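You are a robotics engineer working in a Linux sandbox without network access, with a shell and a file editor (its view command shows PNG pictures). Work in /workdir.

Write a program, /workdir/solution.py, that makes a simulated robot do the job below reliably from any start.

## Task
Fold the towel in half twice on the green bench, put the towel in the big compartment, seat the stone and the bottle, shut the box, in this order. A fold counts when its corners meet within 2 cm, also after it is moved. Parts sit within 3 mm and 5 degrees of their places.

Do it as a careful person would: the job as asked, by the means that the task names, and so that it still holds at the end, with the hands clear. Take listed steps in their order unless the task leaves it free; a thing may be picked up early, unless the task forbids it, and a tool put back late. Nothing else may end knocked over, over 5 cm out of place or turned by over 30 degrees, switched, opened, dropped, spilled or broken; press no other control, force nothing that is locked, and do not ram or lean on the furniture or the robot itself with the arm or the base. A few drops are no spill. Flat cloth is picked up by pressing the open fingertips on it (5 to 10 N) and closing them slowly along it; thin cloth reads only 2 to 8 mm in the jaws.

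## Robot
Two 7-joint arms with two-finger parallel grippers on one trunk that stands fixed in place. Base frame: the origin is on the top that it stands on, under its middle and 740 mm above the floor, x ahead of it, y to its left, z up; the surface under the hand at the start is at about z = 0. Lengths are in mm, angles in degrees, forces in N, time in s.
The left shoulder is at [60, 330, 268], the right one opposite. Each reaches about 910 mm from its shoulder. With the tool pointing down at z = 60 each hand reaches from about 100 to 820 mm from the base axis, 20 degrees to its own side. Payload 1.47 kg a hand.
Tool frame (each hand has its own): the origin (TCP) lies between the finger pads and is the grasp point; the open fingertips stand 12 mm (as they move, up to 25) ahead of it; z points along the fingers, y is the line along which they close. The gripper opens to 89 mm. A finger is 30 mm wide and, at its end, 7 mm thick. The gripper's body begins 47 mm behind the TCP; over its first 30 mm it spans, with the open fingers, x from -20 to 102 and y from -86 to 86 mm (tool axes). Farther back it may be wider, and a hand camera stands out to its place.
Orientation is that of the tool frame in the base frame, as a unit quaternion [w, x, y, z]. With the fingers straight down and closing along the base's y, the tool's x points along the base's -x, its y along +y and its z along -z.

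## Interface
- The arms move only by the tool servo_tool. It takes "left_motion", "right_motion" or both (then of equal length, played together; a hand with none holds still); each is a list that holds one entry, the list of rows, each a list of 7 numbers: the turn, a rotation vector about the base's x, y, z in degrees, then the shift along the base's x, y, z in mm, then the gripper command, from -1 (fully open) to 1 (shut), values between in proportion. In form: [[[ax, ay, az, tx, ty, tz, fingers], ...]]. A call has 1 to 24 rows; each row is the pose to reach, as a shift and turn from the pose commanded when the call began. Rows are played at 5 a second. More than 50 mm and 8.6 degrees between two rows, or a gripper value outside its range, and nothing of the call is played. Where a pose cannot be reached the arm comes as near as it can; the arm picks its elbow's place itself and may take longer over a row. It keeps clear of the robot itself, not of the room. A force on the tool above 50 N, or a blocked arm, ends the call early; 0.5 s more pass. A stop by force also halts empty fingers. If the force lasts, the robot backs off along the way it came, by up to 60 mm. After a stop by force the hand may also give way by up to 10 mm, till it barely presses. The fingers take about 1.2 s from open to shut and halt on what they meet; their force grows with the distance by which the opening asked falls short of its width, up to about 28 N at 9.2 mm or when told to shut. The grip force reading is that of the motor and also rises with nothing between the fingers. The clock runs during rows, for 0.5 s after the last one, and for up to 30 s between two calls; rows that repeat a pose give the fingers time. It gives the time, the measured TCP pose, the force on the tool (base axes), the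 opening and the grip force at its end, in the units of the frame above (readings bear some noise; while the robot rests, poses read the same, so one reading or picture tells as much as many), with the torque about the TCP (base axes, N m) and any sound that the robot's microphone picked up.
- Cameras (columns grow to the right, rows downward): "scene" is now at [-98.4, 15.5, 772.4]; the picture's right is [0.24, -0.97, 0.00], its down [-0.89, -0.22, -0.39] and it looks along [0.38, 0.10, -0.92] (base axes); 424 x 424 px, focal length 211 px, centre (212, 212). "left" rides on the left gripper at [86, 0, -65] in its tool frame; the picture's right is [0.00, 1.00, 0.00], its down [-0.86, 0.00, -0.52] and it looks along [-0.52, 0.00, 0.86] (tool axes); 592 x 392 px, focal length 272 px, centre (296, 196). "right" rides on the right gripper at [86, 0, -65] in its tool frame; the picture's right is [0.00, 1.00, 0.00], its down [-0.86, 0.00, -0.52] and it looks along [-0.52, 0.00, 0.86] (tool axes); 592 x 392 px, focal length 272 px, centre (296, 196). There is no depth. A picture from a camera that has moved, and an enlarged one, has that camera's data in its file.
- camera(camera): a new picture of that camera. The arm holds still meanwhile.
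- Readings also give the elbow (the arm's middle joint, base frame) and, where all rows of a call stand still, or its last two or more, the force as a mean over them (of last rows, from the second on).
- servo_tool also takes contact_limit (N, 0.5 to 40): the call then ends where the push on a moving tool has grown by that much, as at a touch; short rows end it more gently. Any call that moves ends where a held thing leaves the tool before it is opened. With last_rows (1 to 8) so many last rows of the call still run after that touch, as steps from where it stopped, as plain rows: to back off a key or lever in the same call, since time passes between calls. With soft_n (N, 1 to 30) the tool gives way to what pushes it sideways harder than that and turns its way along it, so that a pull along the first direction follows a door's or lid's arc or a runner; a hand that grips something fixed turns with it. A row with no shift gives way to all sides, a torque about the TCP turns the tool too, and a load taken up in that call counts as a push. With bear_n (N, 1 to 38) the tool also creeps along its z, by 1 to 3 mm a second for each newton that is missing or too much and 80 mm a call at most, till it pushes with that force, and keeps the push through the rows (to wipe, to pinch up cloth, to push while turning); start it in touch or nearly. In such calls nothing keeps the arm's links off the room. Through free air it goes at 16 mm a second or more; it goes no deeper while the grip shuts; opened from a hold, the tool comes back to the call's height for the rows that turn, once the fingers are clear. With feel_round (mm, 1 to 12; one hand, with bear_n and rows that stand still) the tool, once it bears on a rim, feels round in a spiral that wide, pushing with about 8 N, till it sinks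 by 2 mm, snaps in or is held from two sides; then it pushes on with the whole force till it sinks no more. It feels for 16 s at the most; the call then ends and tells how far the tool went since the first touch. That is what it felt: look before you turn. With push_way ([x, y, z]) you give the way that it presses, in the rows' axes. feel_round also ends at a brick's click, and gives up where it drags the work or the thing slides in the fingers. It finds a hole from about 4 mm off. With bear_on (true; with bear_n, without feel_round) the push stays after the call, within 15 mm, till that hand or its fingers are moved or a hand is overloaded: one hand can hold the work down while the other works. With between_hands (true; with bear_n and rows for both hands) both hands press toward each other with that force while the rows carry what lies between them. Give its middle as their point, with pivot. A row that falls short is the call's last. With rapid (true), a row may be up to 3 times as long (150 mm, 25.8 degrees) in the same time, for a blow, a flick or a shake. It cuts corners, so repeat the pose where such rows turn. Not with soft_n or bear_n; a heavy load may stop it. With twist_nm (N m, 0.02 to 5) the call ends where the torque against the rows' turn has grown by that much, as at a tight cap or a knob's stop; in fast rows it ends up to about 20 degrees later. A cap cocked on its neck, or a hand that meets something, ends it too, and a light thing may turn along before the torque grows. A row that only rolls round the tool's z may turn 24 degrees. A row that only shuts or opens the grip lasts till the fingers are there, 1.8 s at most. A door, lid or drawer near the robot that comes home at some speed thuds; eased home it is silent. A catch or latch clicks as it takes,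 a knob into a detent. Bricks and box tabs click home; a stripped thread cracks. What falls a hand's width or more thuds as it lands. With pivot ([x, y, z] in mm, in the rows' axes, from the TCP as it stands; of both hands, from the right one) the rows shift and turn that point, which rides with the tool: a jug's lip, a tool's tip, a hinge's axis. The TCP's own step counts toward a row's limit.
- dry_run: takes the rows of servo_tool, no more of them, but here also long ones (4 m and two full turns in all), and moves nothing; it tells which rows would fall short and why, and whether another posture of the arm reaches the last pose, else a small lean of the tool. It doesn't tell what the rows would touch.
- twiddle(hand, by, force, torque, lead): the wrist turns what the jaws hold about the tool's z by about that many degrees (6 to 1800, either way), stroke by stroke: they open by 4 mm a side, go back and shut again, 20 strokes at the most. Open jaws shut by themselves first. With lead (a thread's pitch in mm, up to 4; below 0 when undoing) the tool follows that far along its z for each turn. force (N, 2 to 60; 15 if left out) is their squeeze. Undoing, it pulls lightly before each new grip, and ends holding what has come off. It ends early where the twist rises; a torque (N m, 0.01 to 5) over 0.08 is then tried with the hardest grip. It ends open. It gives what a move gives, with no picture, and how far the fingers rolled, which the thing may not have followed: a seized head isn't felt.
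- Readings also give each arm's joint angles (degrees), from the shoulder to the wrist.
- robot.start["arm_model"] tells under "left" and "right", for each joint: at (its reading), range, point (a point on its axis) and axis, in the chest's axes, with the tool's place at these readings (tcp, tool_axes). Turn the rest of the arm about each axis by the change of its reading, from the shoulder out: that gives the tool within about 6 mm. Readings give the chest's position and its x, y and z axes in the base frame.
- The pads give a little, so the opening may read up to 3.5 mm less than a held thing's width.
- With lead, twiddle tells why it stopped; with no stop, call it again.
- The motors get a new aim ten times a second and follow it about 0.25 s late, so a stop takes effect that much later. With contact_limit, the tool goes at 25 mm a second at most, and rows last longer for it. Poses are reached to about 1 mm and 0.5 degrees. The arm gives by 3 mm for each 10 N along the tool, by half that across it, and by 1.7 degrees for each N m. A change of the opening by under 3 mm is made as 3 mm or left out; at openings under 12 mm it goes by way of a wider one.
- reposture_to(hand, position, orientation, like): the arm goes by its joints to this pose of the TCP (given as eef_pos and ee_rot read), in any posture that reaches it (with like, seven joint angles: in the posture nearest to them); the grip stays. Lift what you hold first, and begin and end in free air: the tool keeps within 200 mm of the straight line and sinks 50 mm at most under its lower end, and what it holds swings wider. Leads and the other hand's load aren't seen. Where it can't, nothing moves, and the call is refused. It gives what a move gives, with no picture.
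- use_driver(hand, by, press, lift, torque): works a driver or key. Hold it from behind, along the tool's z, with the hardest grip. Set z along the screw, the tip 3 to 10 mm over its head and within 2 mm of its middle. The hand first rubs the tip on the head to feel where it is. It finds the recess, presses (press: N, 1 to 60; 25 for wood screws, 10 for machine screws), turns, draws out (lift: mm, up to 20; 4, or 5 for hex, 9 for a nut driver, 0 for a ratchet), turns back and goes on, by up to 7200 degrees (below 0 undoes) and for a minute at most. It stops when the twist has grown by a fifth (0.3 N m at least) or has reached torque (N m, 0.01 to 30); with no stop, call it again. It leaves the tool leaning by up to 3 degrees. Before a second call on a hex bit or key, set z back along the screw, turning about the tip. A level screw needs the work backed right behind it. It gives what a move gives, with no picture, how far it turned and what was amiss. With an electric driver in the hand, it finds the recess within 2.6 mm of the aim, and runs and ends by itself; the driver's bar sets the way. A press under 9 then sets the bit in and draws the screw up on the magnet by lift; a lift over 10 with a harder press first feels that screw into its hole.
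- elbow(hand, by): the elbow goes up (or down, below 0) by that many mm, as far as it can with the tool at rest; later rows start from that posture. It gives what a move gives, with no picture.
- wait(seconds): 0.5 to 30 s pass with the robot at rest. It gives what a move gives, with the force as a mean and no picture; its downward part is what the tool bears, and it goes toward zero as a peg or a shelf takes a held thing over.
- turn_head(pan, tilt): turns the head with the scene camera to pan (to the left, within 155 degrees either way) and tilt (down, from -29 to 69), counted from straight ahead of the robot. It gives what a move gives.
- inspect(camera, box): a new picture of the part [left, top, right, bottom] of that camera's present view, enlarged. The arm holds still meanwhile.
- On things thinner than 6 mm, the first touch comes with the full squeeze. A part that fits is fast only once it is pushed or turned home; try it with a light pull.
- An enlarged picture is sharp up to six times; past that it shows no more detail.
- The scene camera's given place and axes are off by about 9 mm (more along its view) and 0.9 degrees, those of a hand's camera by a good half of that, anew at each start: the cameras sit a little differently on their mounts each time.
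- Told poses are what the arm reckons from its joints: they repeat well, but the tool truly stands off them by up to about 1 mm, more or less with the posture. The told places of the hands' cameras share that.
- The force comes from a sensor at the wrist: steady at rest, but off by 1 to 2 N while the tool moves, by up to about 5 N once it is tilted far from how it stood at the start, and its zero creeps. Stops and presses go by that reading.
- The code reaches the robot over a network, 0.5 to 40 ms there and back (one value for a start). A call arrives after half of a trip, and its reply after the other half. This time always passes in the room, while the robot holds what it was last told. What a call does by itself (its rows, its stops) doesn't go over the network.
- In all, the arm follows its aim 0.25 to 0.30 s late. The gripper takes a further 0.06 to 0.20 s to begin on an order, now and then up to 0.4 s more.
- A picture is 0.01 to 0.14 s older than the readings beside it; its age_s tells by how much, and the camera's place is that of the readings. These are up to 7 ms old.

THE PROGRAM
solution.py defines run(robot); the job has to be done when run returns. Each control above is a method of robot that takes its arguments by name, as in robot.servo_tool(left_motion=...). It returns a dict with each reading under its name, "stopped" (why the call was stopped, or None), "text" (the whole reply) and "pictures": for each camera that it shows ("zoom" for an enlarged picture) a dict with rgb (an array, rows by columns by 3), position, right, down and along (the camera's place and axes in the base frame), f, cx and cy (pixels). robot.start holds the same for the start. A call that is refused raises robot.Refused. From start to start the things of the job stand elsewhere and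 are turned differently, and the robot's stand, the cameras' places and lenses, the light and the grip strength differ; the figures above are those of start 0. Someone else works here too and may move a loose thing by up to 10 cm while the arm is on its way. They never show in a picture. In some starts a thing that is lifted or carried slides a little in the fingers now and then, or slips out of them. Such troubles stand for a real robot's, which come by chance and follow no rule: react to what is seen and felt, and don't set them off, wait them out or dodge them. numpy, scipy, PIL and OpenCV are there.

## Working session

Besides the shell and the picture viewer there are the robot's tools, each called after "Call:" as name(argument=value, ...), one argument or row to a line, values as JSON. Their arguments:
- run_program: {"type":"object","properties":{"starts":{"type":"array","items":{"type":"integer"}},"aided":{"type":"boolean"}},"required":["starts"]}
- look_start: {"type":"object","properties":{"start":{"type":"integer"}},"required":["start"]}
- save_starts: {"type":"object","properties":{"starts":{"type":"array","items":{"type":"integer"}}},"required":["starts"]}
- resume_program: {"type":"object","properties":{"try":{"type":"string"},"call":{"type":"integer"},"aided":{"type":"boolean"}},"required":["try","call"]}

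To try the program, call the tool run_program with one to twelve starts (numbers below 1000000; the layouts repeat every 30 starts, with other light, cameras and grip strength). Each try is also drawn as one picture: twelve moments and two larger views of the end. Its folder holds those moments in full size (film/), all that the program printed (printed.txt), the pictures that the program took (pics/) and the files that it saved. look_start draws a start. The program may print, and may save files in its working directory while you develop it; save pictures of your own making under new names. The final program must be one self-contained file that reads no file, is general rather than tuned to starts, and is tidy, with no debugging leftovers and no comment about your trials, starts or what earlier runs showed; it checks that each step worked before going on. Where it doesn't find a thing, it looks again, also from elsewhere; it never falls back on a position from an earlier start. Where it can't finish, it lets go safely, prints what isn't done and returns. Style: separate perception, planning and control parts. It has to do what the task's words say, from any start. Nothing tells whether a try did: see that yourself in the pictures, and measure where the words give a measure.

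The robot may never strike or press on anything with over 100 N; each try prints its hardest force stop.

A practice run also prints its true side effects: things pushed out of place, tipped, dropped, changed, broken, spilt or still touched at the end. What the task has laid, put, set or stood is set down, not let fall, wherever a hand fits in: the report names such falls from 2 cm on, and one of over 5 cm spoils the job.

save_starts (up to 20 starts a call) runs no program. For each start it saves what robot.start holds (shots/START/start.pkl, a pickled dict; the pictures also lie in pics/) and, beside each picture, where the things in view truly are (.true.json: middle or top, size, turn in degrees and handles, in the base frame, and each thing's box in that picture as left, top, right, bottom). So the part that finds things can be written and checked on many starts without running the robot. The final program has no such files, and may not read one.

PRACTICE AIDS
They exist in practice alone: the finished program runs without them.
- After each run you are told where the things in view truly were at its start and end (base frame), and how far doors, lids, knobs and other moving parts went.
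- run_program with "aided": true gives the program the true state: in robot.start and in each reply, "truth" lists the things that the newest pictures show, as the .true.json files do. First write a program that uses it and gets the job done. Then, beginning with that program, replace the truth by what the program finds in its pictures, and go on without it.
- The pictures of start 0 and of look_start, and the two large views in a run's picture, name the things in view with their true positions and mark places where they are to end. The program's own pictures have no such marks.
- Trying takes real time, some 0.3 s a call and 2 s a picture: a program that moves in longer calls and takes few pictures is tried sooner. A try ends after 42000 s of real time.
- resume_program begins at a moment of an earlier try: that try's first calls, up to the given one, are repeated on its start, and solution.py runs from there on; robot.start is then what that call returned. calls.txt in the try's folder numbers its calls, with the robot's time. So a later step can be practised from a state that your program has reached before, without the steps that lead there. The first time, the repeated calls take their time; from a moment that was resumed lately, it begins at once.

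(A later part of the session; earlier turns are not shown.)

```bash
cd /workdir/dev && cat > t52.py <<'E'
from off import *
f=sorted(glob.glob('/workdir/runs/217_start272/s*.pkl'))[-1].split('runs/')[1]
room,things=room_of(f)
j=np.array([18.3,-62.7,31.,164.5,27.9,77.,32.])
print(room.walls, room_gap('right',j,room.walls), arm_chain('right',j)[2].point)
u=upright_posture('right',arm_chain('right',j)[2]); print(u, room_gap('right',u,room.walls))
for v in run_views('217_start272'):
    n=int(v.file.split('/v')[-1][:-4])
    if 750<n<830: print(n,v.cam,v.tool['right'].point.round(),v.width['right'],v.truth.get('oilstone',{}).get('centre'))
E
python3 t52.py; grep -n "def room_gap" -A12 ../src/e_arm.py; grep -n "SPHERE_RADII =" -B6 -A3 ../src/e_arm.py; sed -n 792,803p ../runs/217_start272/calls.txt
```

```text
[(array([-206.52, -183.51]), array([ 1.  , -0.01]))] -42.211049101712064 [ 185.4  -159.93  179.07]
[ 53.42 -54.56   0.   166.09   0.18  69.28  58.86] 55.86496722362331
754 right [ 133. -711.  128.] 50.8 [133.0, -712.0, 13.0]
759 right [ 133. -711.   38.] 24.8 [133.0, -712.0, 13.0]
766 right [ 193. -540.  198.] 88.8 [252.0, -491.0, 13.0]
769 left [ 244. -592.  260.] 88.8 [252.0, -491.0, 13.0]
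773 right [ 258. -493.  132.] 50.8 [252.0, -491.0, 13.0]
778 right [ 258. -493.   42.] 24.8 [252.0, -491.0, 13.0]
784 right [ 220. -548.  198.] 88.8 [250.0, -494.0, 13.0]
787 left [ 243. -592.  260.] 88.8 [250.0, -494.0, 13.0]
791 right [ 256. -496.  132.] 50.8 [250.0, -494.0, 13.0]
796 right [ 255. -497.   42.] 24.8 [250.0, -493.0, 13.0]
804 right [ 309. -114.  131.] 24.8 [309.0, -120.0, 102.0]
812 right [ 354. -167.  198.] 88.8 [309.0, -119.0, 13.0]
815 left [ 243. -592.  260.] 88.8 [309.0, -119.0, 13.0]
818 left [ 243. -592.  260.] 88.8 [309.0, -119.0, 13.0]
823 left [ 243. -592.  260.] 88.8 [308.0, -119.0, 13.0]
828 left [ 243. -592.  260.] 88.8 [260.0, 87.0, 107.0]
109:def room_gap(hand, joints, walls):
110-    """Least distance of the arm from the walls (point, inward normal) and from the robot's fixed parts."""
111-    spheres = arm_spheres(hand, joints)
112-    gaps = [((spheres[..., :2] - point) @ normal - SPHERE_RADII).min(-1) for point, normal in walls]
113-    for foot, head, radius in POSTS:
114-        rod = np.subtract(head, foot)
115-        own = norm(np.subtract(head, SHOULDER[hand])) < 1
116-        chosen = SPHERE_JOINTS >= 5 if own else SPHERE_JOINTS >= 0
117-        offsets = spheres[..., chosen, :] - foot
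118-        along = (offsets @ rod / (rod @ rod)).clip(0, 1)[..., None]
119-        gaps.append((norm(offsets - along * rod) - radius - SPHERE_RADII[chosen]).min(-1))
120-    return np.nan_to_num(np.min(gaps, axis=0), nan=-99.0)
121-
14-               (3, (-77, 0, 60), 58), (3, (-77, 0, 150), 48), (3, (-77, 0, 240), 55),
15-               (5, (0, 35, 0), 44), (5, (0, -35, 0), 44), (5, (-76, 0, 0), 42), (5, (-76, 0, 60), 42),
16-               (6, (0, 14, 30), 40), (6, (0, -14, 30), 40), (6, (0, 25, 76), 29), (6, (0, -25, 76), 29),
17-               (6, (-86, 0, 85), 22), (6, (42, 0, 53), 22), (6, (0, 0, 125), 20), (6, (0, 0, 158), 17)]
18-SPHERE_JOINTS = np.array([sphere[0] for sphere in ARM_SPHERES])
19-SPHERE_PLACES = np.array([sphere[1] for sphere in ARM_SPHERES], float)
20:SPHERE_RADII = np.array([sphere[2] for sphere in ARM_SPHERES], float)
21-WRIST_SPHERES = slice(9, 16)
22-# The fixed parts of the robot, as upright or leaning rods: foot, head, radius.
23-POSTS = [((60, 330, 0), (60, 330, 268), 50), ((60, -330, 0), (60, -330, 268), 50),
792 1345.9 s servo_tool
793 1346.9 s servo_tool
794 1349.7 s servo_tool
795 1351.5 s servo_tool
796 1351.5 s camera
797 1353.0 s servo_tool
798 1358.0 s servo_tool
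799 1360.7 s servo_tool
800 1361.5 s servo_tool
801 1366.4 s servo_tool
802 1367.2 s servo_tool
803 1368.4 s reposture_to
```

```bash
cd /workdir/dev && head -16 ../runs/217_start275/log.txt | cut -c1-140; echo; head -62 ../runs/217_start271/log.txt | grep -v "TOWEL seen spread" | cut -c1-210; sed -n 330,438p ../src/h_control.py
```

```text
[55 76s] TOWEL seen  top 59 [[270,50,1],[282,113,26],[289,98,42],[212,-70,1]] 66 198
[130 244s] TROUBLE no clear way for the left arm
[156 292s] TROUBLE no clear way for the left arm
[192 355s] TROUBLE no clear way for the left arm
[216 405s] TROUBLE no clear way for the right arm
[239 446s] TROUBLE no clear way for the left arm
[266 492s] TROUBLE no clear way for the left arm
[288 532s] TROUBLE no clear way for the right arm
[311 574s] TROUBLE no clear way for the left arm
[342 633s] TROUBLE no clear way for the left arm
[375 691s] COURSE pinch (Jaw(hand='left', side=-1, lean=0.0),) 13.53 [[181.0, -30.0, 130.0]] [ 418. -110.  195.]
[381 704s] TOWEL pinch [ 0.1 -0.1] 93 -1 top 59 [[7,-119,1],[48,-167,26],[32,-164,42],[-51,2,1]] 66 198
[398 742s] clamp right 1.6
[406 763s] entered 5.1
[422 779s] ran -11:23(0.83 53 23) -1:25 11:20 18:18 23:19 29:22 38:22 47:22
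[423 780s] clamp left 1.9

[52 66s] TOWEL seen  top 58 [[220,-220,1],[170,-253,15],[188,-258,22],[313,-128,1]] 54 190
[79 138s] COURSE pinch (Jaw(hand='left', side=1, lean=0.0),) 7.45 [[327.0, -173.0, -71.0]] [ 462. -176.  180.]
[85 149s] TOWEL pinch [ 2.  -0.7] 90 -0 top 58 [[9,-118,1],[25,-176,15],[35,-160,22],[-49,-1,1]] 54 190
[103 186s] clamp right 0.0
[112 205s] clamp right 1.4
[119 228s] entered jam 10.8
[119 228s] TROUBLE the hem of the towel stands across the fingers
[119 228s] TROUBLE the towel is not in the fingers
[119 228s] TROUBLE the towel is not in the fingers
[122 234s] TROUBLE the towel is not in the fingers
[140 255s] TOWEL seen  top 67 [[387,-134,4],[416,-204,2],[317,-77,10],[301,-73,3]] 76 174
[140 255s] COURSE spread (Jaw(hand='left', side=-1, lean=0.0),) 124.0 [[319.0, -99.0, 12.0]] [ 330. -110.   75.]
[172 309s] COURSE spread (Jaw(hand='right', side=-1, lean=0.0),) 111.51 [[389.0, 77.0, -80.0]] [ 396.   66. -105.]
[201 361s] COURSE spread (Jaw(hand='right', side=-1, lean=0.0),) 120.83 [[388.0, 63.0, -113.0]] [ 396.   66. -105.]
[230 410s] COURSE spread (Jaw(hand='right', side=-1, lean=0.0),) 132.68 [[398.0, -182.0, 81.0]] [ 396. -176.   90.]
[259 457s] COURSE spread (Jaw(hand='right', side=-1, lean=0.0),) 137.93 [[430.0, 107.0, -81.0]] [ 440.  110. -105.]
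[288 508s] COURSE spread (Jaw(hand='left', side=-1, lean=0.0),) 144.65 [[325.0, -164.0, 78.0]] [ 330. -154.   90.]
[320 570s] COURSE spread (Jaw(hand='right', side=1, lean=0.0),) 150.49 [[351.0, 104.0, -22.0]] [ 352.  110. -105.]
[375 668s] COURSE pinch (Jaw(hand='right', side=-1, lean=0.0),) 55.61 [[327.0, -96.0, 60.0]] [330. 176.   0.]
[379 673s] TOWEL pinch [0.6 1.6] 87 5 top 35 [[-49,-3,1],[222,58,1],[37,22,2],[-43,75,9]] 89 278
[397 712s] clamp left 2.2
[405 732s] entered 5.0
[424 762s] ran snag -11:25 1:21 9:16 12:16 15:20 22:24 33:25 45:25
[425 763s] clamp right 2.2
[425 763s] HALVE (Jaw(hand='left', side=-1, lean=50.0), Jaw(hand='right', side=1, lean=10.0)) [330. 176.   0.] 7.12
[429 770s] SPAN 259.5 [2.2 3.  3.6]
[434 779s] resting [None, (array([ -13.8, -136.2]), 90, np.float64(1.0))]
[434 779s] TOWEL resting top 137 [[160,144,136],[81,86,1],[-8,-137,5],[160,-136,137]] 214 353
[439 790s] resting [None, (array([ -12.7, -139.2]), 90, np.float64(1.0))]
[439 790s] TOWEL resting top 136 [[160,144,136],[78,92,1],[-7,-139,5],[160,-137,136]] 212 354
[444 799s] resting [None, (array([ -13.8, -140.8]), 89, np.float64(1.0))]
[444 799s] TOWEL resting top 136 [[160,145,135],[75,95,1],[-8,-140,5],[160,-136,136]] 213 355
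[447 801s] resting [None, (array([ -11.5, -140.5]), 90, np.float64(1.0))]
[447 801s] TOWEL resting top 117 [[102,144,114],[75,95,1],[-8,-140,5],[109,-137,117]] 162 323
[449 805s] TOWEL down top 41 [[17,145,32],[65,96,1],[-9,-145,6],[25,-137,41]] 75 292
[452 810s] TOWEL halved top 31 [[-2,145,23],[64,95,1],[-9,-145,7],[1,-131,10]] 86 291
[458 819s] TEXT left hand out of reach, row 1 [ -9.9 -17.4  46.4 154.8 -32.6  68.1 145.7] [-55.3 -30.8   0.4 139.9   0.1  70.9   0. ]
[469 832s] folded? [  5.7 -21.6] 0.95
[469 832s] TOWEL seen halve top 31 [[-2,145,23],[64,95,1],[-9,-145,7],[1,-131,10]] 86 291
[469 832s] COURSE shift (Jaw(hand='left', side=-1, lean=0.0),) 9.31 [[404.0, 221.0, -137.0]] [ 423.   324.1 -135.6]
[471 836s] SCOOP flip 1 Jaw(hand='left', side=1, lean=0.0) [[400.5 383.8 -90.4   8.   46. ]] [[398.9 137.8 -90.4  12.  -40. ]] [-0.  -1.5  0.2] 4.79
[480 853s] SLIDE 7.5 [422.7 321.3  23.4] [-2.1 -2.   9.7] 59.0
[481 853s] STOP servo_tool stopped in row 3 (left hand): the held thing left the tool
[487 863s] TOWEL pushed top 28 [[2,-19,14],[42,57,1],[280,-7,6],[266,4,10]] 86 278
[491 875s] TOWEL bitten 2.5 top 30 [[8,-11,23],[37,58,0],[280,-7,6],[266,4,10]] 77 273
[494 881s] TOWEL carried [-12.1  20.7   0. ] top 88 [[35,0,55],[204,-103,1],[-1,-5,6],[13,-16,9]] 53 227
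[495 883s] TOWEL landed top 46 [[39,12,1],[202,-103,1],[-2,-4,3],[12,-15,5]] 38 226
[502 893s] TOWEL loosed top 45 [[37,14,3],[204,-103,1],[-2,-4,1],[11,-15,3]] 39 228
[505 899s] FEEL 0.0 1.18
[506 900s] TOWEL tips top 45 [[38,1,3],[199,-124,1],[-2,-16,1],[11,-27,3]] 39 228
[509 905s] FEEL 1.18 -0.1
[513 910s] FEEL 1.18 -0.0
[517 916s] FEEL 1.18 1.2
[519 919s] TOWEL felt top 45 [[37,1,2],[199,-124,1],[-2,-16,1],[11,-27,3]] 38 228
[533 933s] TOWEL seen flip top 45 [[321,167,2],[439,334,1],[339,129,1],[350,142,3]] 38 228
    def search(self, names, looks):
        """Looks for things anew: with the head, then with the hands wherever the bare bench has not been seen."""
        for name in names:
            self.things.pop(name, None)
        self.rest(*HANDS)
        self.overlook()
        views = overview = [self.eyes.enlarge("scene", at_height(self.bench.outward((along, 0.0)), 0.0) + drum(330, 0, 40))
                            for along in (-290.0, 0.0, 290.0)]
        unseen = replace(self.bench, size=np.subtract(self.bench.size, 60)).lattice(20)
        for looks_left in range(looks, -1, -1):
            self._note(views, [name for name in names if name not in self.things])
            for view in views:
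                points = at_height(unseen, 0.0)
                unseen = unseen[(view.sample(view.material("bench"), view.project(points)) < 0.5) | (view.pixel_size(points) > 2.4)]
            hidden = unseen[self.room.without("towel").clearance(unseen) > 12]
            if set(names) <= set(self.things) or not len(hidden) or not looks_left:
                break
            near = norm(hidden[:, None] - hidden) < 130
            spot = hidden[near[near.sum(1).argmax()]].mean(0)
            views = [self.look_at(at_height(spot, 0.0))]
            unseen = unseen[norm(unseen - spot) > 110]
        return overview

    def measure(self, name):
        """Looks at a thing from near by; searches the bench, the box and the lid if it is not where it was."""
        if name not in self.things or not self.look_round(self.things[name]):
            last = self.things.get(name)
            self.search([name], 10)
            guesses = [self.things[name]] if name in self.things else []
            guesses += [Thing(name, standing(prism.centre, last.yaw if last else 0.0))
                        for prism in self.room.without(name, "stone", "bottle").prisms.values()]
            if not any(self.look_round(guess) for guess in guesses):
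                if last and name == "box":
                    self.things[name] = last
                raise Trouble(f"the {name} was not found")
        return self.things[name]

    def look_round(self, guess):
        """Looks for a thing near a guess, from two sides if need be. Returns whether it is found."""
        name, target = guess.name, at_height(guess.centre, 20.0)
        distance = 340.0 if name in ("box", "lid") else 270.0
        views = []
        for _ in range(2):
            views.append(self.look_at(target, distance, views[0].pose.point if views else None))
            if self.recognise(views[-1], guess):
                return True
        thing = name != "box" and locate_roughly(views, name, guess.centre, guess.yaw)
        if thing:
            self.things[name] = thing
        return bool(thing)

    def recognise(self, view, guess):
        """Notes where a view shows a thing lying on the bare bench near a guess. Returns whether it does."""
        name = guess.name
        thing, support = fit_thing([view], name, (*guess.centre, guess.yaw), standing if guess.upright else lying)
        if support < 0.6 or not looks_right(view, thing):
            thing, _ = find_thing(view, name, disc(guess.centre, 250.0))
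        others = self.room.without(name, "towel", "stone", "bottle").prisms.values() if name != "box" else ()
        if thing is None or any(prism.distance(thing.prism.lattice(20)).min() < -6 for prism in others):
            return False
        self.things[name] = turn_insert_ahead([view], thing, guess.yaw) if name == "box" else thing
        return True

    def _spot_towel(self):
        """Roughly where the towel is, as the head sees it, or else a hand from over the box or the bench."""
        self.rest(*HANDS)
        spots = [self.things["box"].centre, *(self.bench.outward((along, 0.0)) for along in (0.0, -380.0, 380.0))]
        for view in itertools.chain([self.overlook()], (self.look_at(at_height(spot, 0.0), 500.0) for spot in spots)):
            with contextlib.suppress(Trouble):
                return Towel([view], self.bench).prism.centre
        raise Trouble("the towel is not on the bench")

    def find_towel(self, near=None):
        """Looks at the towel till nearly all of its outline has been seen against the bench, and then scans it."""
        near, views = self._spot_towel() if near is None else near, []
        for _ in range(3):
            views.append(self.look_at(at_height(near, 0.0), 500.0, views[-1].pose.point if views else None))
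            self.towel = Towel(views, self.bench)
            if (~self.towel.free).sum() < 60:
                break
            near = (self.towel.prism.centre + self.towel.outline[~self.towel.free].mean(0)) / 2
        self._note(views, [name for name in SEATS if name not in self.things])
        rim = self.towel.outline + 25 * unit(self.towel.outline - self.towel.prism.centre)
        distance = np.clip(1.15 * norm(np.array(self.towel.prism.size)), 360.0, 500.0)
        self.towel = Towel(self.scan(at_height(rim, 5.0), distance) + views * (len(views) > 1), self.bench)
        return self.towel

    def _learn_mount(self, hand):
        """Shows a hand's camera its open fingers before one background after another. Returns the views."""
        self.arms.open(hand)
        views = []
        for wrist in (0.0, 100.0, -100.0, 50.0, -50.0):
            if min(len(self.eyes.mounts[hand]), len(views)) < 3:
                self.go(hand, np.r_[resting_posture(hand)[:6], wrist])
                views.append(self.eyes.look(hand))
        self.rest(hand)
        return views

    def survey(self):
        self.bench, self.wall = find_bench(self.overlook())
        self.rest(*HANDS)
        side_views = [view for hand in HANDS for view in self._learn_mount(hand)]
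        self.bench, self.wall = find_bench(self.overlook())
        overview = self.search(["box", "lid"], 5)
        self.eyes.mounts["scene"] = [scene_camera_mount(overview, [self.measure("lid"), self.measure("box")])]
        self.eyes.last["scene"] = self.eyes.last["scene"].mounted(self.eyes.mounts["scene"][0])
        self.bench, self.wall = find_bench(self.eyes.last["scene"])
        self.edges = open_edges(side_views, self.bench, self.wall)
        self.search(["stone", "bottle"], 5)
```

```bash
cd /workdir/dev && python3 t36.py 217_start275 55 375 | tr ';' '\n' | grep -v " [lr][0-9]" | tr '\n' ';'; python3 t36.py 217_start283 50 471 | tr ';' '\n' | grep box;  grep -c . ../runs/217_start283/log.txt; grep "COURSE\|SCOOP" ../runs/217_start283/log.txt | cut -c1-150
```

```text
55 box 296 386 31 -2 0; 55 stone 411 -6 13 31 0; 55 bottle 413 -352 23 126 0; 55 lid 335 -181 20 97 0; 88 stone -112 498 13 121 0; 115 bottle 99 488 23 36 0; 145 lid 342 -161 20 -69 0; 169 lid 343 -160 20 -69 0; 207 lid 343 -162 20 111 0; 228 lid 341 -161 20 111 0; 252 lid 343 -160 20 111 0; 279 lid 342 -161 20 111 0; 300 lid 339 -163 20 111 0; 327 lid 341 -163 20 -69 0; 357 lid 343 -161 20 110 0; ;51 box 282 -375 31 -25 0
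 385 box 293 -383 31 -23 0
70
[108 188s] COURSE pinch (Jaw(hand='right', side=1, lean=0.0),) 8.82 [[284.0, -68.0, -53.0]] [440. 264. 180.]
[188 317s] COURSE shift (Jaw(hand='left', side=-1, lean=0.0),) 12.86 [[379.0, 348.0, -135.0]] [ 369.3  432.  -133.8]
[190 321s] SCOOP flip -1 Jaw(hand='left', side=1, lean=0.0) [[391.1 491.5 -88.8   8.   46. ]] [[396.1 245.6 -88.8  12.  -40. ]] [ 0.  -1.9  0. ] 3.47
[243 410s] COURSE shift (Jaw(hand='right', side=-1, lean=0.0),) 16.3 [[369.0, 284.0, -225.0]] [ 369.1  283.8 -133.8]
[269 453s] COURSE shift (Jaw(hand='left', side=-1, lean=24.0),) 19.69 [[368.0, 284.0, -134.0]] [ 319.8  379.9 -133.8]
[292 488s] COURSE shift (Jaw(hand='right', side=1, lean=24.0),) 51.62 [[319.0, 380.0, 1.0]] [198.8 139.8  91.2]
[318 528s] COURSE shift (Jaw(hand='right', side=1, lean=0.0),) 42.82 [[196.0, 141.0, -135.0]] [ 340.  -122.8  -43.8]
[342 565s] COURSE shift (Jaw(hand='left', side=1, lean=24.0),) 37.72 [[348.0, -126.0, 91.0]] [  -8.2 -130.3   91.2]
[348 579s] SCOOP stow 1 Jaw(hand='right', side=1, lean=0.0) [[ -72.7 -162.6    0.9    8.    46. ]] [[ 311.7 -396.9 -205.    16.    15. ]] [-4.1 -0.1 -
```

```bash
cd /workdir/dev && cat > t53.py <<'E'
from off import *
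for v in run_views('217_start283'):
    n=int(v.file.split('/v')[-1][:-4])
    if 340<n<392: print(n,v.cam,v.truth.get('cleaning kit box',{}).get('centre'),end='; ')
E
python3 t53.py; sed -n 366,386p ../runs/217_start283/calls.txt | tr '\n' ';'; tail -22 ../runs/217_start283/log.txt | head -8 | cut -c1-150;  grep -n "def gripper_points" -A16 ../src/e_arm.py;  grep -n "def things_gap" -A10 ../src/e_arm.py
```

```text
342 right [283.0, -376.0, 31.0]; 344 right [283.0, -376.0, 31.0]; 348 left [283.0, -376.0, 31.0]; 352 left [283.0, -376.0, 31.0]; 355 left [283.0, -376.0, 31.0]; 385 right [293.0, -383.0, 31.0]; 387 right [293.0, -383.0, 31.0]; 389 right [293.0, -383.0, 31.0]; 391 right [293.0, -383.0, 31.0]; 366 611.4 s reposture_to;367 612.3 s servo_tool;368 613.9 s servo_tool;369 619.8 s servo_tool;370 622.5 s servo_tool;371 623.5 s servo_tool;372 628.2 s servo_tool;373 632.9 s servo_tool;374 633.9 s servo_tool;375 638.2 s servo_tool;376 641.8 s servo_tool;377 643.1 s servo_tool;378 644.6 s servo_tool;379 647.0 s servo_tool;380 647.7 s servo_tool;381 648.4 s servo_tool;382 650.0 s elbow;383 651.4 s reposture_to;384 652.8 s servo_tool;385 652.8 s camera;386 653.8 s reposture_to;[342 565s] folded? [6.4 6.6] 0.99
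[342 565s] TOWEL seen flip top 18 [[-6,0,6],[5,-2,1],[1,0,3],[2,-1,4]] 5 13
[342 565s] COURSE shift (Jaw(hand='left', side=1, lean=24.0),) 37.72 [[348.0, -126.0, 91.0]] [  -8.2 -130.3   91.2]
[348 579s] SCOOP stow 1 Jaw(hand='right', side=1, lean=0.0) [[ -72.7 -162.6    0.9    8.    46. ]] [[ 311.7 -396.9 -205.    16.    15. ]] [-4.1 -0.1 -
[358 596s] SLIDE 7.5 [  -4.4 -131.1   28.4] [1.5 0.6 9.4] 58.8
[367 612s] TOWEL pushed top 15 [[10,1,2],[17,4,-28],[6,2,-11],[4,3,-9]] 13 31
[371 624s] TOWEL bitten 4.8 top 28 [[17,0,22],[8,7,15],[11,1,20],[12,2,24]] 6 13
[374 634s] TOWEL carried top 218 [[6,-46,215],[-9,-35,211],[-6,-46,213],[-1,-44,218]] 8 19
27:def gripper_points(opening):
28-    """Points on the skin of the fingers, their linkage, the gripper's body and its camera, in tool axes."""
29-    tip, half = tip_length(opening), opening / 2
30-    side = [(14, half + 6, tip), (15, half + 12.5, tip - 10), (15, half + 12.5, tip - 28), (15, half + 15, tip - 45),
31-            (12, half + 30, tip - 54), (12, 50 + 0.4 * opening, -38), (26, 50, -47), (26, 0, -47)]
32-    points = [(x * sx, y * sy, z) for x, y, z in side for sx in (-1, 0, 1) for sy in (-1, 1)]
33-    points += [(x, y, -49) for x in (70, 102) for y in (-16, 16)]
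34-    return np.stack([np.stack(np.broadcast_arrays(*point, tip)[:3], -1) for point in points], -2)
35-
36-
37-def arm_chain(hand, joints):
38-    """Origins and axes of the seven joints, and the tool's pose, for any array of postures."""
39-    joints = np.asarray(joints, float)
40-    origin, frame = np.broadcast_to(SHOULDER[hand], joints.shape[:-1] + (3,)), np.eye(3)
41-    origins, frames = [], []
42-    for index in range(7):
43-        frame = frame @ turn(2 - index % 2, joints[..., index])
128:def things_gap(pose, local_points, prisms):
129-    """Least distance from the prisms of points that ride with the tool."""
130-    points = pose.point[..., None, :] + local_points @ np.swapaxes(pose.axes, -1, -2)
131-    gap = np.full(points.shape[:-2], 999.0)
132-    for prism in prisms:
133-        gap = np.minimum(gap, np.maximum(prism.distance(points), points[..., 2] - prism.height).min(-1))
134-    return np.nan_to_num(gap, nan=-99.0)
135-
136-
137-def straight(start, goal, step=45.0, count=None):
138-    """Poses on the straight way from `start` (left out) to `goal`."""
```

View /workdir/runs/217_start283/film.png

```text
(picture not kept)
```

```bash
cd /workdir/dev && cat ed.py && cat > p1.py <<'E'
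from ed import *
# nudge: the lower corner of the fingertips on the middle of the top
sub('g_parts','''    tools = Pose(top + offsets[:, None] * shift - axes[..., 2] * tip_length(0.0), axes)
''','''    lower_corner = axes[..., 2] * tip_length(0.0) - 14.0 * np.sign(axes[:, 2:, 0].round(2)) * axes[..., 0]
    tools = Pose(top + offsets[:, None] * shift - lower_corner, axes)
''')
sub('g_parts','''def plan_seating(thing, box, room):''','''def has_route(thing, carry, room):
    """Whether the arm can take a thing from over where it lies to over the goal of a carry."""
    hand, room, load = carry.hand, room.without(thing.name), thing.pose.then(carry.grip).inward(thing.skin)
    start, goal = (upright_posture(hand, pose.then(carry.grip).shifted(HOVER[thing.name] * UP)) for pose in (thing.pose, carry.goal))
    idle = resting_posture(other(hand))
    return find_route(hand, start, goal, lambda trial: posture_gap(hand, trial, room, idle, carry.width, load) - 2, room, True) is not None


def plan_seating(thing, box, room):''')
sub('g_parts','''        carry = plan_carry(thing, goals, costs, room)
        if carry and plan_seating(Thing(thing.name, carry.goal), box, room):
            return carry
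        fallback = fallback or carry
''','''        carry = plan_carry(thing, goals, costs, room)
        if carry and has_route(thing, carry, room):
            if plan_seating(Thing(thing.name, carry.goal), box, room):
                return carry
            fallback = fallback or carry
''')
sub('g_parts','''        return filter(None, (plan_carry(start, goals, costs, room) for goals, costs in batches))
''','''        planned = (plan_carry(start, goals, costs, room) for goals, costs in batches)
        return (carry for carry in planned if carry and has_route(start, carry, room))
''')
sub('f_route','''    def around(self, thing):''','''    def with_flat_towel(self):
        """The same room for fingers that may brush the towel."""
        return replace(self, prisms={name: replace(prism, height=0.0) if name == "towel" else prism for name, prism in self.prisms.items()})

    def around(self, thing):''')
sub('i_parts','''        self.seated = set()
''','''        self.seated, self.nudged_at = set(), []
''')
sub('i_parts','''    def _nudge(self, thing):
        """Draws a thing away from what hems it in, with the shut fingertips resting lightly on it."""
        place, arms, nudge = self.place, self.arms, plan_nudge(thing, self.place.room)
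        if nudge is None:
            raise Trouble(f"no hand gets at the {thing.name}")
        hand, tool, shift = nudge
''','''    def _plan_nudge(self, thing):
        stuck = sum(norm(spot - thing.centre) < 6 for spot in self.nudged_at) >= 3
        return None if stuck else plan_nudge(thing, self.place.room)

    def _nudge(self, thing):
        """Draws a thing away from what hems it in, with the shut fingertips resting lightly on it."""
        place, arms, nudge = self.place, self.arms, self._plan_nudge(thing)
        if nudge is None:
            raise Trouble(f"no hand gets at the {thing.name}")
        hand, tool, shift = nudge
        self.nudged_at.append(thing.centre)
''')
sub('i_parts','''            return plan_parking(thing, leeway_of, place.room.without(*ignored))
''','''            room = place.room.without(*ignored)
            return plan_parking(thing, leeway_of, room) or plan_parking(thing, leeway_of, room.with_flat_towel())
''')
sub('i_parts','not plan_nudge(thing, place.room):','not self._plan_nudge(thing):')
between('h_control','    def ease(self','    def reposture(','''    def ease(self, hand, joints):
        """Takes a load gently to a posture. An elbow that leans back strays on the way, and is then set right stage by stage."""
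        start = self.joints(hand)
        swing = abs(joints[0] - start[0]) * (min(start[1], joints[1]) < -25)
        for stage in np.linspace(start, joints, int(swing / 28) + 2)[1:]:
            try:
                self.lead(hand, [stage], [1.6, 1.6, 1.6, 1.6, 1.0, 1.0, 1.0])
            except Trouble:
                if self.reply["stopped"]:
                    raise
            self.reposture(hand, stage)

''')
sub('g_strokes','''    def _meeting(self, pinch, jaw):''','''    def feeler(self, jaw, stroke, station):
        """The jaw that feels the tips of a stowed towel and the hold along which it does, if it can be those of the stow; or None."""
        jaws = [Jaw(hand, side) for hand in (jaw.hand, other(jaw.hand)) for side in (jaw.side, -jaw.side)]
        holds = sorted(stowing_holds(*stroke.tips(station)), key=lambda hold: hold.stroke != stroke)
        return next(((jaw, hold) for hold in holds for jaw in jaws if np.isfinite(self.feeling(jaw, hold.bites[0][None], hold.stroke.side))), None)

    def _meeting(self, pinch, jaw):''')
between('j_folder','    def _stow(self, course):','    def let_go(self):','''    def _check_stowed(self, jaw, hold):
        """Feels the corners of the towel in the box."""
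        place, box, stroke, (station,) = self.place, self.planner.box, hold.stroke, hold.bites
        over = PAT.state(placed(station, 12.0)[None], 0.0, 95.0)
        if jaw != replace(self.stance[0], lean=0.0) or stroke != self.stroke:
            place.rest(other(jaw.hand))
            place.rise(jaw.hand)
            place.travel(jaw.hand, jaw.pose(over[0]).shifted(20 * UP))
        self._take_stance(jaw, over)
        stack, ledge = self._find_stack(stroke, station, BOX_FLOOR), placed(station, 12.0, -29.5 * stroke.side)
        top = box.height if box.distance(ledge) > -BOX_WALL else INSERT_TOP
        if norm(stack - station) > 45 or not self._tips_meet(stroke, stack, BOX_FLOOR + self._feel(ledge, top)):
            self.station = None

    def _stow(self, course):
        """Lays the folded towel in the box and checks its corners."""
        stroke, station, (jaw,) = course.stroke, course.station, course.stance
        peek2("carried", self); tw("carried", self.state[0])
        self._glide(course.lay, 16.0, settle=1)
        peek2("landed", self); tw("landed", station)
        self._release(stroke)
        self._laid(stroke, station)
        if feeler := self.planner.feeler(jaw, stroke, station):
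            self._check_stowed(*feeler)

''')
E
python3 p1.py; cd ..; sh dev/b.sh dev/cloth.py dev/e91.py; python3 dev/chk.py; grep -n "def ease" -A16 src/h_control.py | tail -8; cat dev/r3.py
```

```text
def sub(path, old, new):
    path='/workdir/src/'+path if '/' not in path else path
    s=open(path).read(); assert s.count(old)==1, (path, old[:60], s.count(old)); open(path,'w').write(s.replace(old,new))
def between(path, start, end, new):
    path='/workdir/src/'+path if '/' not in path else path
    s=open(path).read(); assert s.count(start)==1,(path,start,s.count(start)); i=s.index(start); j=s.index(end,i+1) if end else len(s)
    open(path,'w').write(s[:i]+new+s[j:])
123-    def reposture(self, hand, joints):
124-        pose = arm_chain(hand, joints)[2]
125-        x, y, z, w = Rotation.from_matrix(pose.axes).as_quat()
126-        try:
127-            self.reply = self.robot.reposture_to(hand=hand, position=pose.point.tolist(), orientation=[w, x, y, z],
128-                                                 like=(joints * JOINT_SIGNS[hand]).tolist())
129-        except self.robot.Refused:
130-            self.refused.append((hand, joints))
def when(run_, call): return float([l for l in open(f'/workdir/runs/{run_}/calls.txt') if l.startswith(f'{call} ')][0].split()[1])
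def case(robot, cases): return min(cases, key=lambda c: abs(when(c[0].split('/')[0], c[1]) - robot.start['time']))
CASES = [('208_start223/s365.pkl', 365, 'fold'), ('208_start228/s334.pkl', 334, 'fold'), ('208_start223/s430.pkl', 430, 'fold'),
         ('208_start229/s298.pkl', 357, 'parts'), ('208_start221/s527.pkl', 612, 'parts'), ('208_start216/s314.pkl', 391, 'parts')]
def run(robot):
    path, call, what = case(robot, CASES); f = folder_of(robot, path); _S['calls'] = call
    try:
        if what == 'fold':
            first = f.stroke
            for _ in range(4):
                persist(lambda: f.make(f.find_holds()), 3)
                if f.stroke != first: break
        else:
            f.arms.opening = {h: min(f.arms.width(h) + .1, 89.) for h in HANDS}
            for n in SEATS: persist(lambda: f.packer.seat(n), 12)
    except Trouble as t: print('FAIL', t)
    print(*HIST, *[l[l.index('TOWEL') + 6:] for l in open('log.txt') if re.search('TOWEL (bitten|landed)', l)], sep='|')Traceback (most recent call last):
  File "/workdir/dev/p1.py", line 3, in <module>
    sub('g_parts','''    tools = Pose(top + offsets[:, None] * shift - axes[..., 2] * tip_length(0.0), axes)
    ~~~^^^^^^^^^^^^^^^^^^^^^^^^^^^^^^^^^^^^^^^^^^^^^^^^^^^^^^^^^^^^^^^^^^^^^^^^^^^^^^^^^^^^^^^^^^^^^^^^^^^^^
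    ''','''    lower_corner = axes[..., 2] * tip_length(0.0) - 14.0 * np.sign(axes[:, 2:, 0].round(2)) * axes[..., 0]
    ^^^^^^^^^^^^^^^^^^^^^^^^^^^^^^^^^^^^^^^^^^^^^^^^^^^^^^^^^^^^^^^^^^^^^^^^^^^^^^^^^^^^^^^^^^^^^^^^^^^^^^^^^^^^^^^^^
        tools = Pose(top + offsets[:, None] * shift - lower_corner, axes)
        ^^^^^^^^^^^^^^^^^^^^^^^^^^^^^^^^^^^^^^^^^^^^^^^^^^^^^^^^^^^^^^^^^
    ''')
    ^^^^
  File "/workdir/dev/ed.py", line 3, in sub
    s=open(path).read(); assert s.count(old)==1, (path, old[:60], s.count(old)); open(path,'w').write(s.replace(old,new))
      ~~~~^^^^^^
FileNotFoundError: [Errno 2] No such file or directory: '/workdir/src/g_parts'
```

```bash
cd /workdir/dev && sed -i "s|    path='/workdir/src/'+path if '/' not in path else path|    path='/workdir/src/'+path.removesuffix('.py')+'.py' if '/' not in path else path|" ed.py && python3 p1.py && python3 - <<'E'
from ed import *
sub('j_folder','''            place.rise(jaw.hand)
            place.travel(jaw.hand, jaw.pose(over''','''            place.rise(jaw.hand)
            self.arms.grip({jaw.hand: stroke.release[0]})
            place.travel(jaw.hand, jaw.pose(over''')
E
cd ..; sh dev/b.sh dev/cloth.py dev/e91.py; python3 dev/chk.py; cd dev; cat > t54.py <<'E'
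from off import *
import time
for r in ('217_start275/s055.pkl','217_start287/s053.pkl'):
    room,things=room_of(r); d=pickle.load(open('/workdir/runs/'+r,'rb'))
    towel=Towel([load(f'/workdir/runs/{r[:12]}/v{v:03d}.pkl') for v in d['views']],room.bench)
    if '275' in r:
        things['stone']=Thing('stone',standing((-112,498),121)); things['bottle']=Thing('bottle',standing((99,488),0))
    room=replace(room,prisms={**{k:t.prism for k,t in things.items()},'towel':towel.prism})
    p=StrokePlanner(room,things['box'],d['edges'])
    c=next(p.courses(unfolding_holds(towel,0),towel,{k:things[k].prism for k in SEATS},0))
    for n in SEATS:
        t=time.time(); f=partial(c.leeway,towel); k=plan_parking(things[n],f,room) or plan_parking(things[n],f,room.with_flat_towel())
        print(r,n,k and (k.hand,k.goal.point,k.width),time.time()-t)
E
python3 t54.py
```

```text
217_start275/s055.pkl stone ('left', array([-111.36,  498.23,    0.  ]), np.float64(25.0)) 0.2619912624359131
217_start275/s055.pkl bottle ('left', array([ 98.98, 486.64,   0.  ]), np.float64(28.0)) 0.3063061237335205
217_start275/s055.pkl lid ('left', array([ 303.41, -185.16,    0.  ]), np.float64(30.0)) 4.682902574539185
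217_start287/s053.pkl stone ('left', array([107.07, 556.75,   0.  ]), np.float64(25.0)) 0.8901827335357666
217_start287/s053.pkl bottle ('left', array([138.75, 520.43,   0.  ]), np.float64(28.0)) 0.254256010055542
217_start287/s053.pkl lid ('left', array([480.76, 515.9 ,   0.  ]), np.float64(30.0)) 0.630944013595581
```

Call:
run_program(
  starts=[276,278,279,280,281,289,305,313,314,317],
  aided=true,
)

```text
start 276: the program ran to its end; ended at 1929 s after 1149 calls; force stops 0; side effects: none; picture: runs/218_start276/film.png
truly, at the start (base frame, mm): towel middle [362.0, -228.0, 15.0], its own corners [[379.0, -208.0, 1.0], [401.0, -161.0, 12.0], [402.0, -211.0, 26.0], [313.0, -344.0, 1.0]], 28% lying open; green bench top [199.0, -209.0, 0.0], turned 96.0 degrees; big compartment top [193.0, 124.0, 6.0], turned -162.0 degrees; cleaning kit box middle [203.0, 95.0, 31.0], turned -162.0 degrees; oilstone middle [477.0, -340.0, 13.0], turned -31.0 degrees; dropper bottle middle [473.0, -469.0, 23.0], turned -20.0 degrees; kit box lid middle [307.0, -517.0, 20.0], turned 172.0 degrees
truly, at the end (base frame, mm): green bench top [199.0, -209.0, 0.0], turned 96.0 degrees; cleaning kit box middle [201.0, 95.0, 31.0], turned -162.0 degrees; kit box lid middle [202.0, 95.0, 76.0], turned 18.0 degrees
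Not done: shut the box (the box was not found).
shift|!lid is not in fingers|!stopped in row 5 (right ha*2|halve|3|shift|rL35/0|flip|12~4.52|shift|r35/0|stow|9~4.02|!out of reach|in9|stone|!stopped in row 5 (right ha|bottle|!lid is not seen in its pla|!box was not found*11|8|34|min

start 278: the program ran to its end; ended at 812 s after 487 calls; force stops 0; side effects: none; picture: runs/218_start278/film.png
truly, at the start (base frame, mm): towel middle [220.0, -145.0, 15.0], its own corners [[241.0, -145.0, 1.0], [281.0, -96.0, 4.0], [270.0, -136.0, 23.0], [138.0, -231.0, 1.0]], 28% lying open; green bench top [175.0, -183.0, 0.0], turned 95.0 degrees; big compartment top [188.0, 89.0, 6.0], turned 7.0 degrees; cleaning kit box middle [184.0, 120.0, 31.0], turned 7.0 degrees; oilstone middle [387.0, -29.0, 13.0], turned -171.0 degrees; dropper bottle middle [503.0, -595.0, 23.0], turned -45.0 degrees; kit box lid middle [301.0, -436.0, 20.0], turned 86.0 degrees
truly, at the end (base frame, mm): towel middle [195.0, 94.0, 9.0], its own corners [[127.0, 28.0, 13.0], [124.0, 19.0, 7.0], [124.0, 19.0, 9.0], [127.0, 16.0, 10.0]], 26% lying open; green bench top [175.0, -183.0, 0.0], turned 95.0 degrees; cleaning kit box middle [184.0, 120.0, 31.0], turned 7.0 degrees; oilstone middle [211.0, 212.0, 21.0], turned 6.0 degrees; dropper bottle middle [124.0, 204.0, 31.0], turned -174.0 degrees; kit box lid middle [185.0, 120.0, 76.0], turned 7.0 degrees
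shift|!bottle is not in fingers|halve|6|r35/-20|flip|9~4.14|r35/0|stow|12~4.90|in12|stone|bottle|lid|12|19|min

start 279: the program ran to its end; ended at 909 s after 548 calls; force stops 0; side effects: none; picture: runs/218_start279/film.png
truly, at the start (base frame, mm): towel middle [295.0, -204.0, 19.0], its own corners [[319.0, -198.0, 1.0], [331.0, -134.0, 28.0], [317.0, -149.0, 35.0], [276.0, -322.0, 1.0]], 28% lying open; green bench top [158.0, -168.0, 0.0], turned 96.0 degrees; big compartment top [235.0, 107.0, 6.0], turned -118.0 degrees; cleaning kit box middle [263.0, 93.0, 31.0], turned -118.0 degrees; oilstone middle [426.0, -408.0, 13.0], turned 169.0 degrees; dropper bottle middle [289.0, -273.0, 23.0], turned 132.0 degrees; kit box lid middle [243.0, -575.0, 20.0], turned 97.0 degrees
truly, at the end (base frame, mm): towel middle [236.0, 117.0, 11.0], its own corners [[255.0, 18.0, 8.0], [267.0, 15.0, 10.0], [263.0, 19.0, 13.0], [252.0, 19.0, 7.0]], 27% lying open; green bench top [158.0, -168.0, 0.0], turned 96.0 degrees; cleaning kit box middle [263.0, 93.0, 31.0], turned -118.0 degrees; kit box lid middle [262.0, 93.0, 76.0], turned -118.0 degrees
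spread*2|halve|12|shift|rL35/0|flip|13~3.79|shift|r35/0|stow|16~4.53|in16|stone|bottle|lid|16|22|min

start 280: the program ran to its end; ended at 2488 s after 1434 calls; force stops 0; side effects: none; picture: runs/218_start280/film.png
truly, at the start (base frame, mm): towel middle [313.0, -142.0, 18.0], its own corners [[331.0, -134.0, 1.0], [345.0, -89.0, 25.0], [344.0, -82.0, 29.0], [264.0, -241.0, 1.0]], 26% lying open; green bench top [162.0, -165.0, 0.0], turned 87.0 degrees; big compartment top [221.0, 153.0, 6.0], turned -110.0 degrees; cleaning kit box middle [250.0, 142.0, 31.0], turned -110.0 degrees; oilstone middle [295.0, -299.0, 13.0], turned -113.0 degrees; dropper bottle middle [298.0, -406.0, 23.0], turned -178.0 degrees; kit box lid middle [95.0, -567.0, 20.0], turned -38.0 degrees
truly, at the end (base frame, mm): towel middle [283.0, -99.0, 14.0], its own corners [[195.0, -58.0, 1.0], [210.0, -32.0, 24.0], [234.0, -95.0, 37.0], [410.0, -154.0, 30.0]], 33% lying open; green bench top [162.0, -165.0, 0.0], turned 87.0 degrees; big compartment top [221.0, 153.0, 6.0], turned -110.0 degrees; cleaning kit box middle [250.0, 142.0, 31.0], turned -110.0 degrees; oilstone middle [-113.0, -645.0, 13.0], turned -68.0 degrees; dropper bottle middle [-101.0, -407.0, 23.0], turned 136.0 degrees; kit box lid middle [81.0, -616.0, 20.0], turned -83.0 degrees; red plug middle [391.0, 790.0, 7.0], turned 177.0 degrees
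halve|14|r35/-40|flip|18~3.53|spread*3|shift|halve|20|r35/-20|flip|20~3.70|r35/0|stow|23~3.40|spread|halve|38|r35/-20|flip|243~1.59|spread*16|!corner of T was not caught|spread|237|75|min

start 281: the program ran to its end; ended at 1395 s after 777 calls; force stops 0; side effects: none; picture: runs/218_start281/film.png
truly, at the start (base frame, mm): towel middle [198.0, -188.0, 17.0], its own corners [[172.0, -194.0, 1.0], [156.0, -264.0, 21.0], [151.0, -234.0, 22.0], [273.0, -93.0, 1.0]], 25% lying open; green bench top [269.0, -220.0, 0.0], turned -92.0 degrees; big compartment top [273.0, -584.0, 6.0], turned 26.0 degrees; cleaning kit box middle [259.0, -557.0, 31.0], turned 26.0 degrees; oilstone middle [17.0, -143.0, 13.0], turned -98.0 degrees; dropper bottle middle [27.0, 167.0, 23.0], turned 43.0 degrees; kit box lid middle [225.0, 62.0, 20.0], turned 89.0 degrees
truly, at the end (base frame, mm): towel middle [276.0, -583.0, 10.0], its own corners [[240.0, -680.0, 15.0], [240.0, -679.0, 9.0], [238.0, -668.0, 7.0], [235.0, -675.0, 18.0]], 27% lying open; green bench top [269.0, -220.0, 0.0], turned -92.0 degrees; dropper bottle middle [174.0, -501.0, 31.0], turned -144.0 degrees; kit box lid middle [259.0, -559.0, 76.0], turned 27.0 degrees
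!lid is not in fingers*2|!hem of T stands across fin*3|spread*5|halve|9|l46/-40|flip|13~4.41|shift|r46/0|stow|14~4.12|in14|stone|!stopped in row 4 (right ha|!stopped in row 9 (left han|!stopped in row 7 (right ha|bottle|lid|15|35|min

start 289: the program ran to its end; ended at 795 s after 474 calls; force stops 0; side effects: none; picture: runs/218_start289/film.png
truly, at the start (base frame, mm): towel middle [291.0, -171.0, 14.0], its own corners [[273.0, -173.0, 1.0], [237.0, -217.0, 13.0], [243.0, -240.0, 10.0], [372.0, -79.0, 1.0]], 30% lying open; green bench top [314.0, -164.0, 0.0], turned -87.0 degrees; cleaning kit box middle [255.0, -574.0, 31.0], turned -89.0 degrees; oilstone middle [37.0, 219.0, 13.0], turned 171.0 degrees; dropper bottle middle [377.0, -21.0, 23.0], turned -50.0 degrees; kit box lid middle [258.0, 199.0, 20.0], turned 176.0 degrees
truly, at the end (base frame, mm): towel middle [228.0, -582.0, 11.0], its own corners [[274.0, -503.0, 13.0], [295.0, -498.0, 7.0], [287.0, -497.0, 9.0], [291.0, -503.0, 10.0]], 26% lying open; green bench top [314.0, -164.0, 0.0], turned -87.0 degrees; cleaning kit box middle [255.0, -574.0, 31.0], turned -89.0 degrees; oilstone middle [344.0, -609.0, 21.0], turned -89.0 degrees; kit box lid middle [255.0, -574.0, 76.0], turned -88.0 degrees
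halve|9|l46/-40|flip|16~4.40|shift*2|r46/-5|stow|22~3.89|in22|stone|bottle|lid|22|19|min

start 305: the program ran to its end; ended at 783 s after 477 calls; force stops 0; side effects: none; picture: runs/218_start305/film.png
truly, at the start (base frame, mm): towel middle [252.0, 42.0, 18.0], its own corners [[270.0, 50.0, 1.0], [282.0, 113.0, 26.0], [289.0, 98.0, 42.0], [212.0, -70.0, 1.0]], 26% lying open; green bench top [150.0, 38.0, 0.0], turned 96.0 degrees; big compartment top [295.0, 355.0, 6.0], turned -2.0 degrees; cleaning kit box middle [296.0, 386.0, 31.0], turned -2.0 degrees; oilstone middle [411.0, -6.0, 13.0], turned 31.0 degrees; dropper bottle middle [413.0, -352.0, 23.0], turned 126.0 degrees; kit box lid middle [335.0, -181.0, 20.0], turned 97.0 degrees
truly, at the end (base frame, mm): towel middle [302.0, 353.0, 10.0], its own corners [[223.0, 303.0, 12.0], [219.0, 289.0, 7.0], [220.0, 289.0, 9.0], [221.0, 291.0, 10.0]], 26% lying open; green bench top [150.0, 38.0, 0.0], turned 96.0 degrees; big compartment top [295.0, 355.0, 6.0], turned -2.0 degrees; cleaning kit box middle [296.0, 386.0, 31.0], turned -2.0 degrees; oilstone middle [336.0, 473.0, 21.0], turned -1.0 degrees; dropper bottle middle [-77.0, -59.0, 14.0], turned -9.0 degrees; kit box lid middle [-73.0, 491.0, 20.0], turned 97.0 degrees
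Not done: seat the bottle; shut the box (no hand gets at the bottle).
!stopped in row 7 (right ha|halve|10|r46/-40|flip|10~4.39|rL46/-15|stow|16~4.07|in16|!stopped in row 4 (right ha|!stopped in row 5 (right ha|!stopped in row 11 (right h|!stopped in row 5 (left han|stone|!stopped in row 1 (left han|!no hand gets at bottle*11|15|18|min

start 313: the program ran to its end; ended at 2766 s after 1606 calls; force stops 0; side effects: none; picture: runs/218_start313/film.png
truly, at the start (base frame, mm): towel middle [204.0, -130.0, 17.0], its own corners [[186.0, -134.0, 1.0], [167.0, -165.0, 19.0], [150.0, -185.0, 16.0], [255.0, -27.0, 1.0]], 26% lying open; green bench top [280.0, -114.0, 0.0], turned -89.0 degrees; cleaning kit box middle [282.0, -375.0, 31.0], turned -25.0 degrees; oilstone middle [319.0, 101.0, 13.0], turned -16.0 degrees; dropper bottle middle [62.0, 117.0, 23.0], turned 156.0 degrees; kit box lid middle [274.0, 273.0, 20.0], turned -79.0 degrees
truly, at the end (base frame, mm): towel middle [180.0, -140.0, 5.0], its own corners [[111.0, -71.0, 8.0], [114.0, -66.0, 9.0], [104.0, -71.0, 3.0], [106.0, -68.0, 2.0]], 27% lying open; green bench top [280.0, -114.0, 0.0], turned -89.0 degrees; big compartment top [292.0, -429.0, 6.0], turned -24.0 degrees; cleaning kit box middle [305.0, -400.0, 31.0], turned -24.0 degrees; oilstone middle [544.0, -335.0, 13.0], turned 74.0 degrees; dropper bottle middle [81.0, -589.0, 23.0], turned 108.0 degrees; kit box lid middle [513.0, -592.0, 20.0], turned -97.0 degrees
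!lid is not in fingers|halve|5|l46/-40|flip|12~4.01|shift*5|r46/15|stow|11~-2.79|spread*2|halve|18|l46/-40|flip|15~4.05|shift*5|r46/15|stow|16~0.57|spread|!hem of T stands across fin|halve|20|l46/-40|flip|13~4.20|shift*5|r46/15|stow|14~3.21|spread|halve|5|l46/-40|flip|11~4.30|shift*4|13|75|min

start 314: the program ran to its end; ended at 2648 s after 1554 calls; force stops 0; side effects: none; picture: runs/218_start314/film.png
truly, at the start (base frame, mm): towel middle [204.0, -149.0, 18.0], its own corners [[186.0, -159.0, 1.0], [185.0, -228.0, 18.0], [191.0, -217.0, 14.0], [250.0, -73.0, 1.0]], 24% lying open; green bench top [298.0, -143.0, 0.0], turned -89.0 degrees; big compartment top [345.0, -383.0, 6.0], turned 142.0 degrees; cleaning kit box middle [326.0, -407.0, 31.0], turned 142.0 degrees; oilstone middle [75.0, -78.0, 13.0], turned 0.0 degrees; dropper bottle middle [310.0, 62.0, 23.0], turned 34.0 degrees; kit box lid middle [362.0, 231.0, 20.0], turned 87.0 degrees
truly, at the end (base frame, mm): towel middle [378.0, 261.0, 6.0], its own corners [[446.0, 204.0, 23.0], [452.0, 192.0, 7.0], [451.0, 191.0, 8.0], [441.0, 191.0, 15.0]], 26% lying open; green bench top [298.0, -143.0, 0.0], turned -89.0 degrees; big compartment top [345.0, -383.0, 6.0], turned 142.0 degrees; cleaning kit box middle [326.0, -407.0, 31.0], turned 142.0 degrees; oilstone middle [89.0, -613.0, 13.0], turned -135.0 degrees; dropper bottle middle [521.0, -469.0, 23.0], turned -11.0 degrees; kit box lid middle [167.0, -178.0, 20.0], turned 57.0 degrees
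spread|halve|21|shift|l46/-40|flip|43~3.10|!stopped in row 5 (left han|spread|halve|31|shift|l46/-40|flip|45~0.10|spread*4|!T is not in fingers|spread*5|!corner of T was not caught|spread|!T is not in fingers|spread|!T is not where it was*2|spread|!T is not where it was|spread|!hem of T is caught in fing|halve|43|l46/-40|flip|52~2.79|spread|halve|11|shift|l46/-40|flip|21~4.01|21|77|min

start 317: the program ran to its end; ended at 889 s after 534 calls; force stops 0; side effects: none; picture: runs/218_start317/film.png
truly, at the start (base frame, mm): towel middle [211.0, 126.0, 17.0], its own corners [[190.0, 114.0, 1.0], [176.0, 45.0, 30.0], [179.0, 72.0, 34.0], [273.0, 227.0, 1.0]], 26% lying open; green bench top [295.0, 84.0, 0.0], turned -93.0 degrees; big compartment top [229.0, -147.0, 6.0], turned -83.0 degrees; cleaning kit box middle [260.0, -143.0, 31.0], turned -83.0 degrees; oilstone middle [175.0, 242.0, 13.0], turned -33.0 degrees; dropper bottle middle [52.0, 232.0, 23.0], turned 127.0 degrees; kit box lid middle [367.0, 524.0, 20.0], turned 83.0 degrees
truly, at the end (base frame, mm): towel middle [235.0, -138.0, 12.0], its own corners [[301.0, -206.0, 9.0], [302.0, -207.0, 7.0], [297.0, -208.0, 12.0], [301.0, -207.0, 10.0]], 20% lying open; green bench top [295.0, 84.0, 0.0], turned -93.0 degrees; cleaning kit box middle [256.0, -140.0, 31.0], turned -84.0 degrees; kit box lid middle [257.0, -139.0, 76.0], turned 96.0 degrees
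!T is not in fingers|halve|8|l46/-40|flip|12~4.00|shift|l46/0|stow|7~4.72|in7|!stopped in row 8 (right ha|stone|bottle|lid|7|20|min
```

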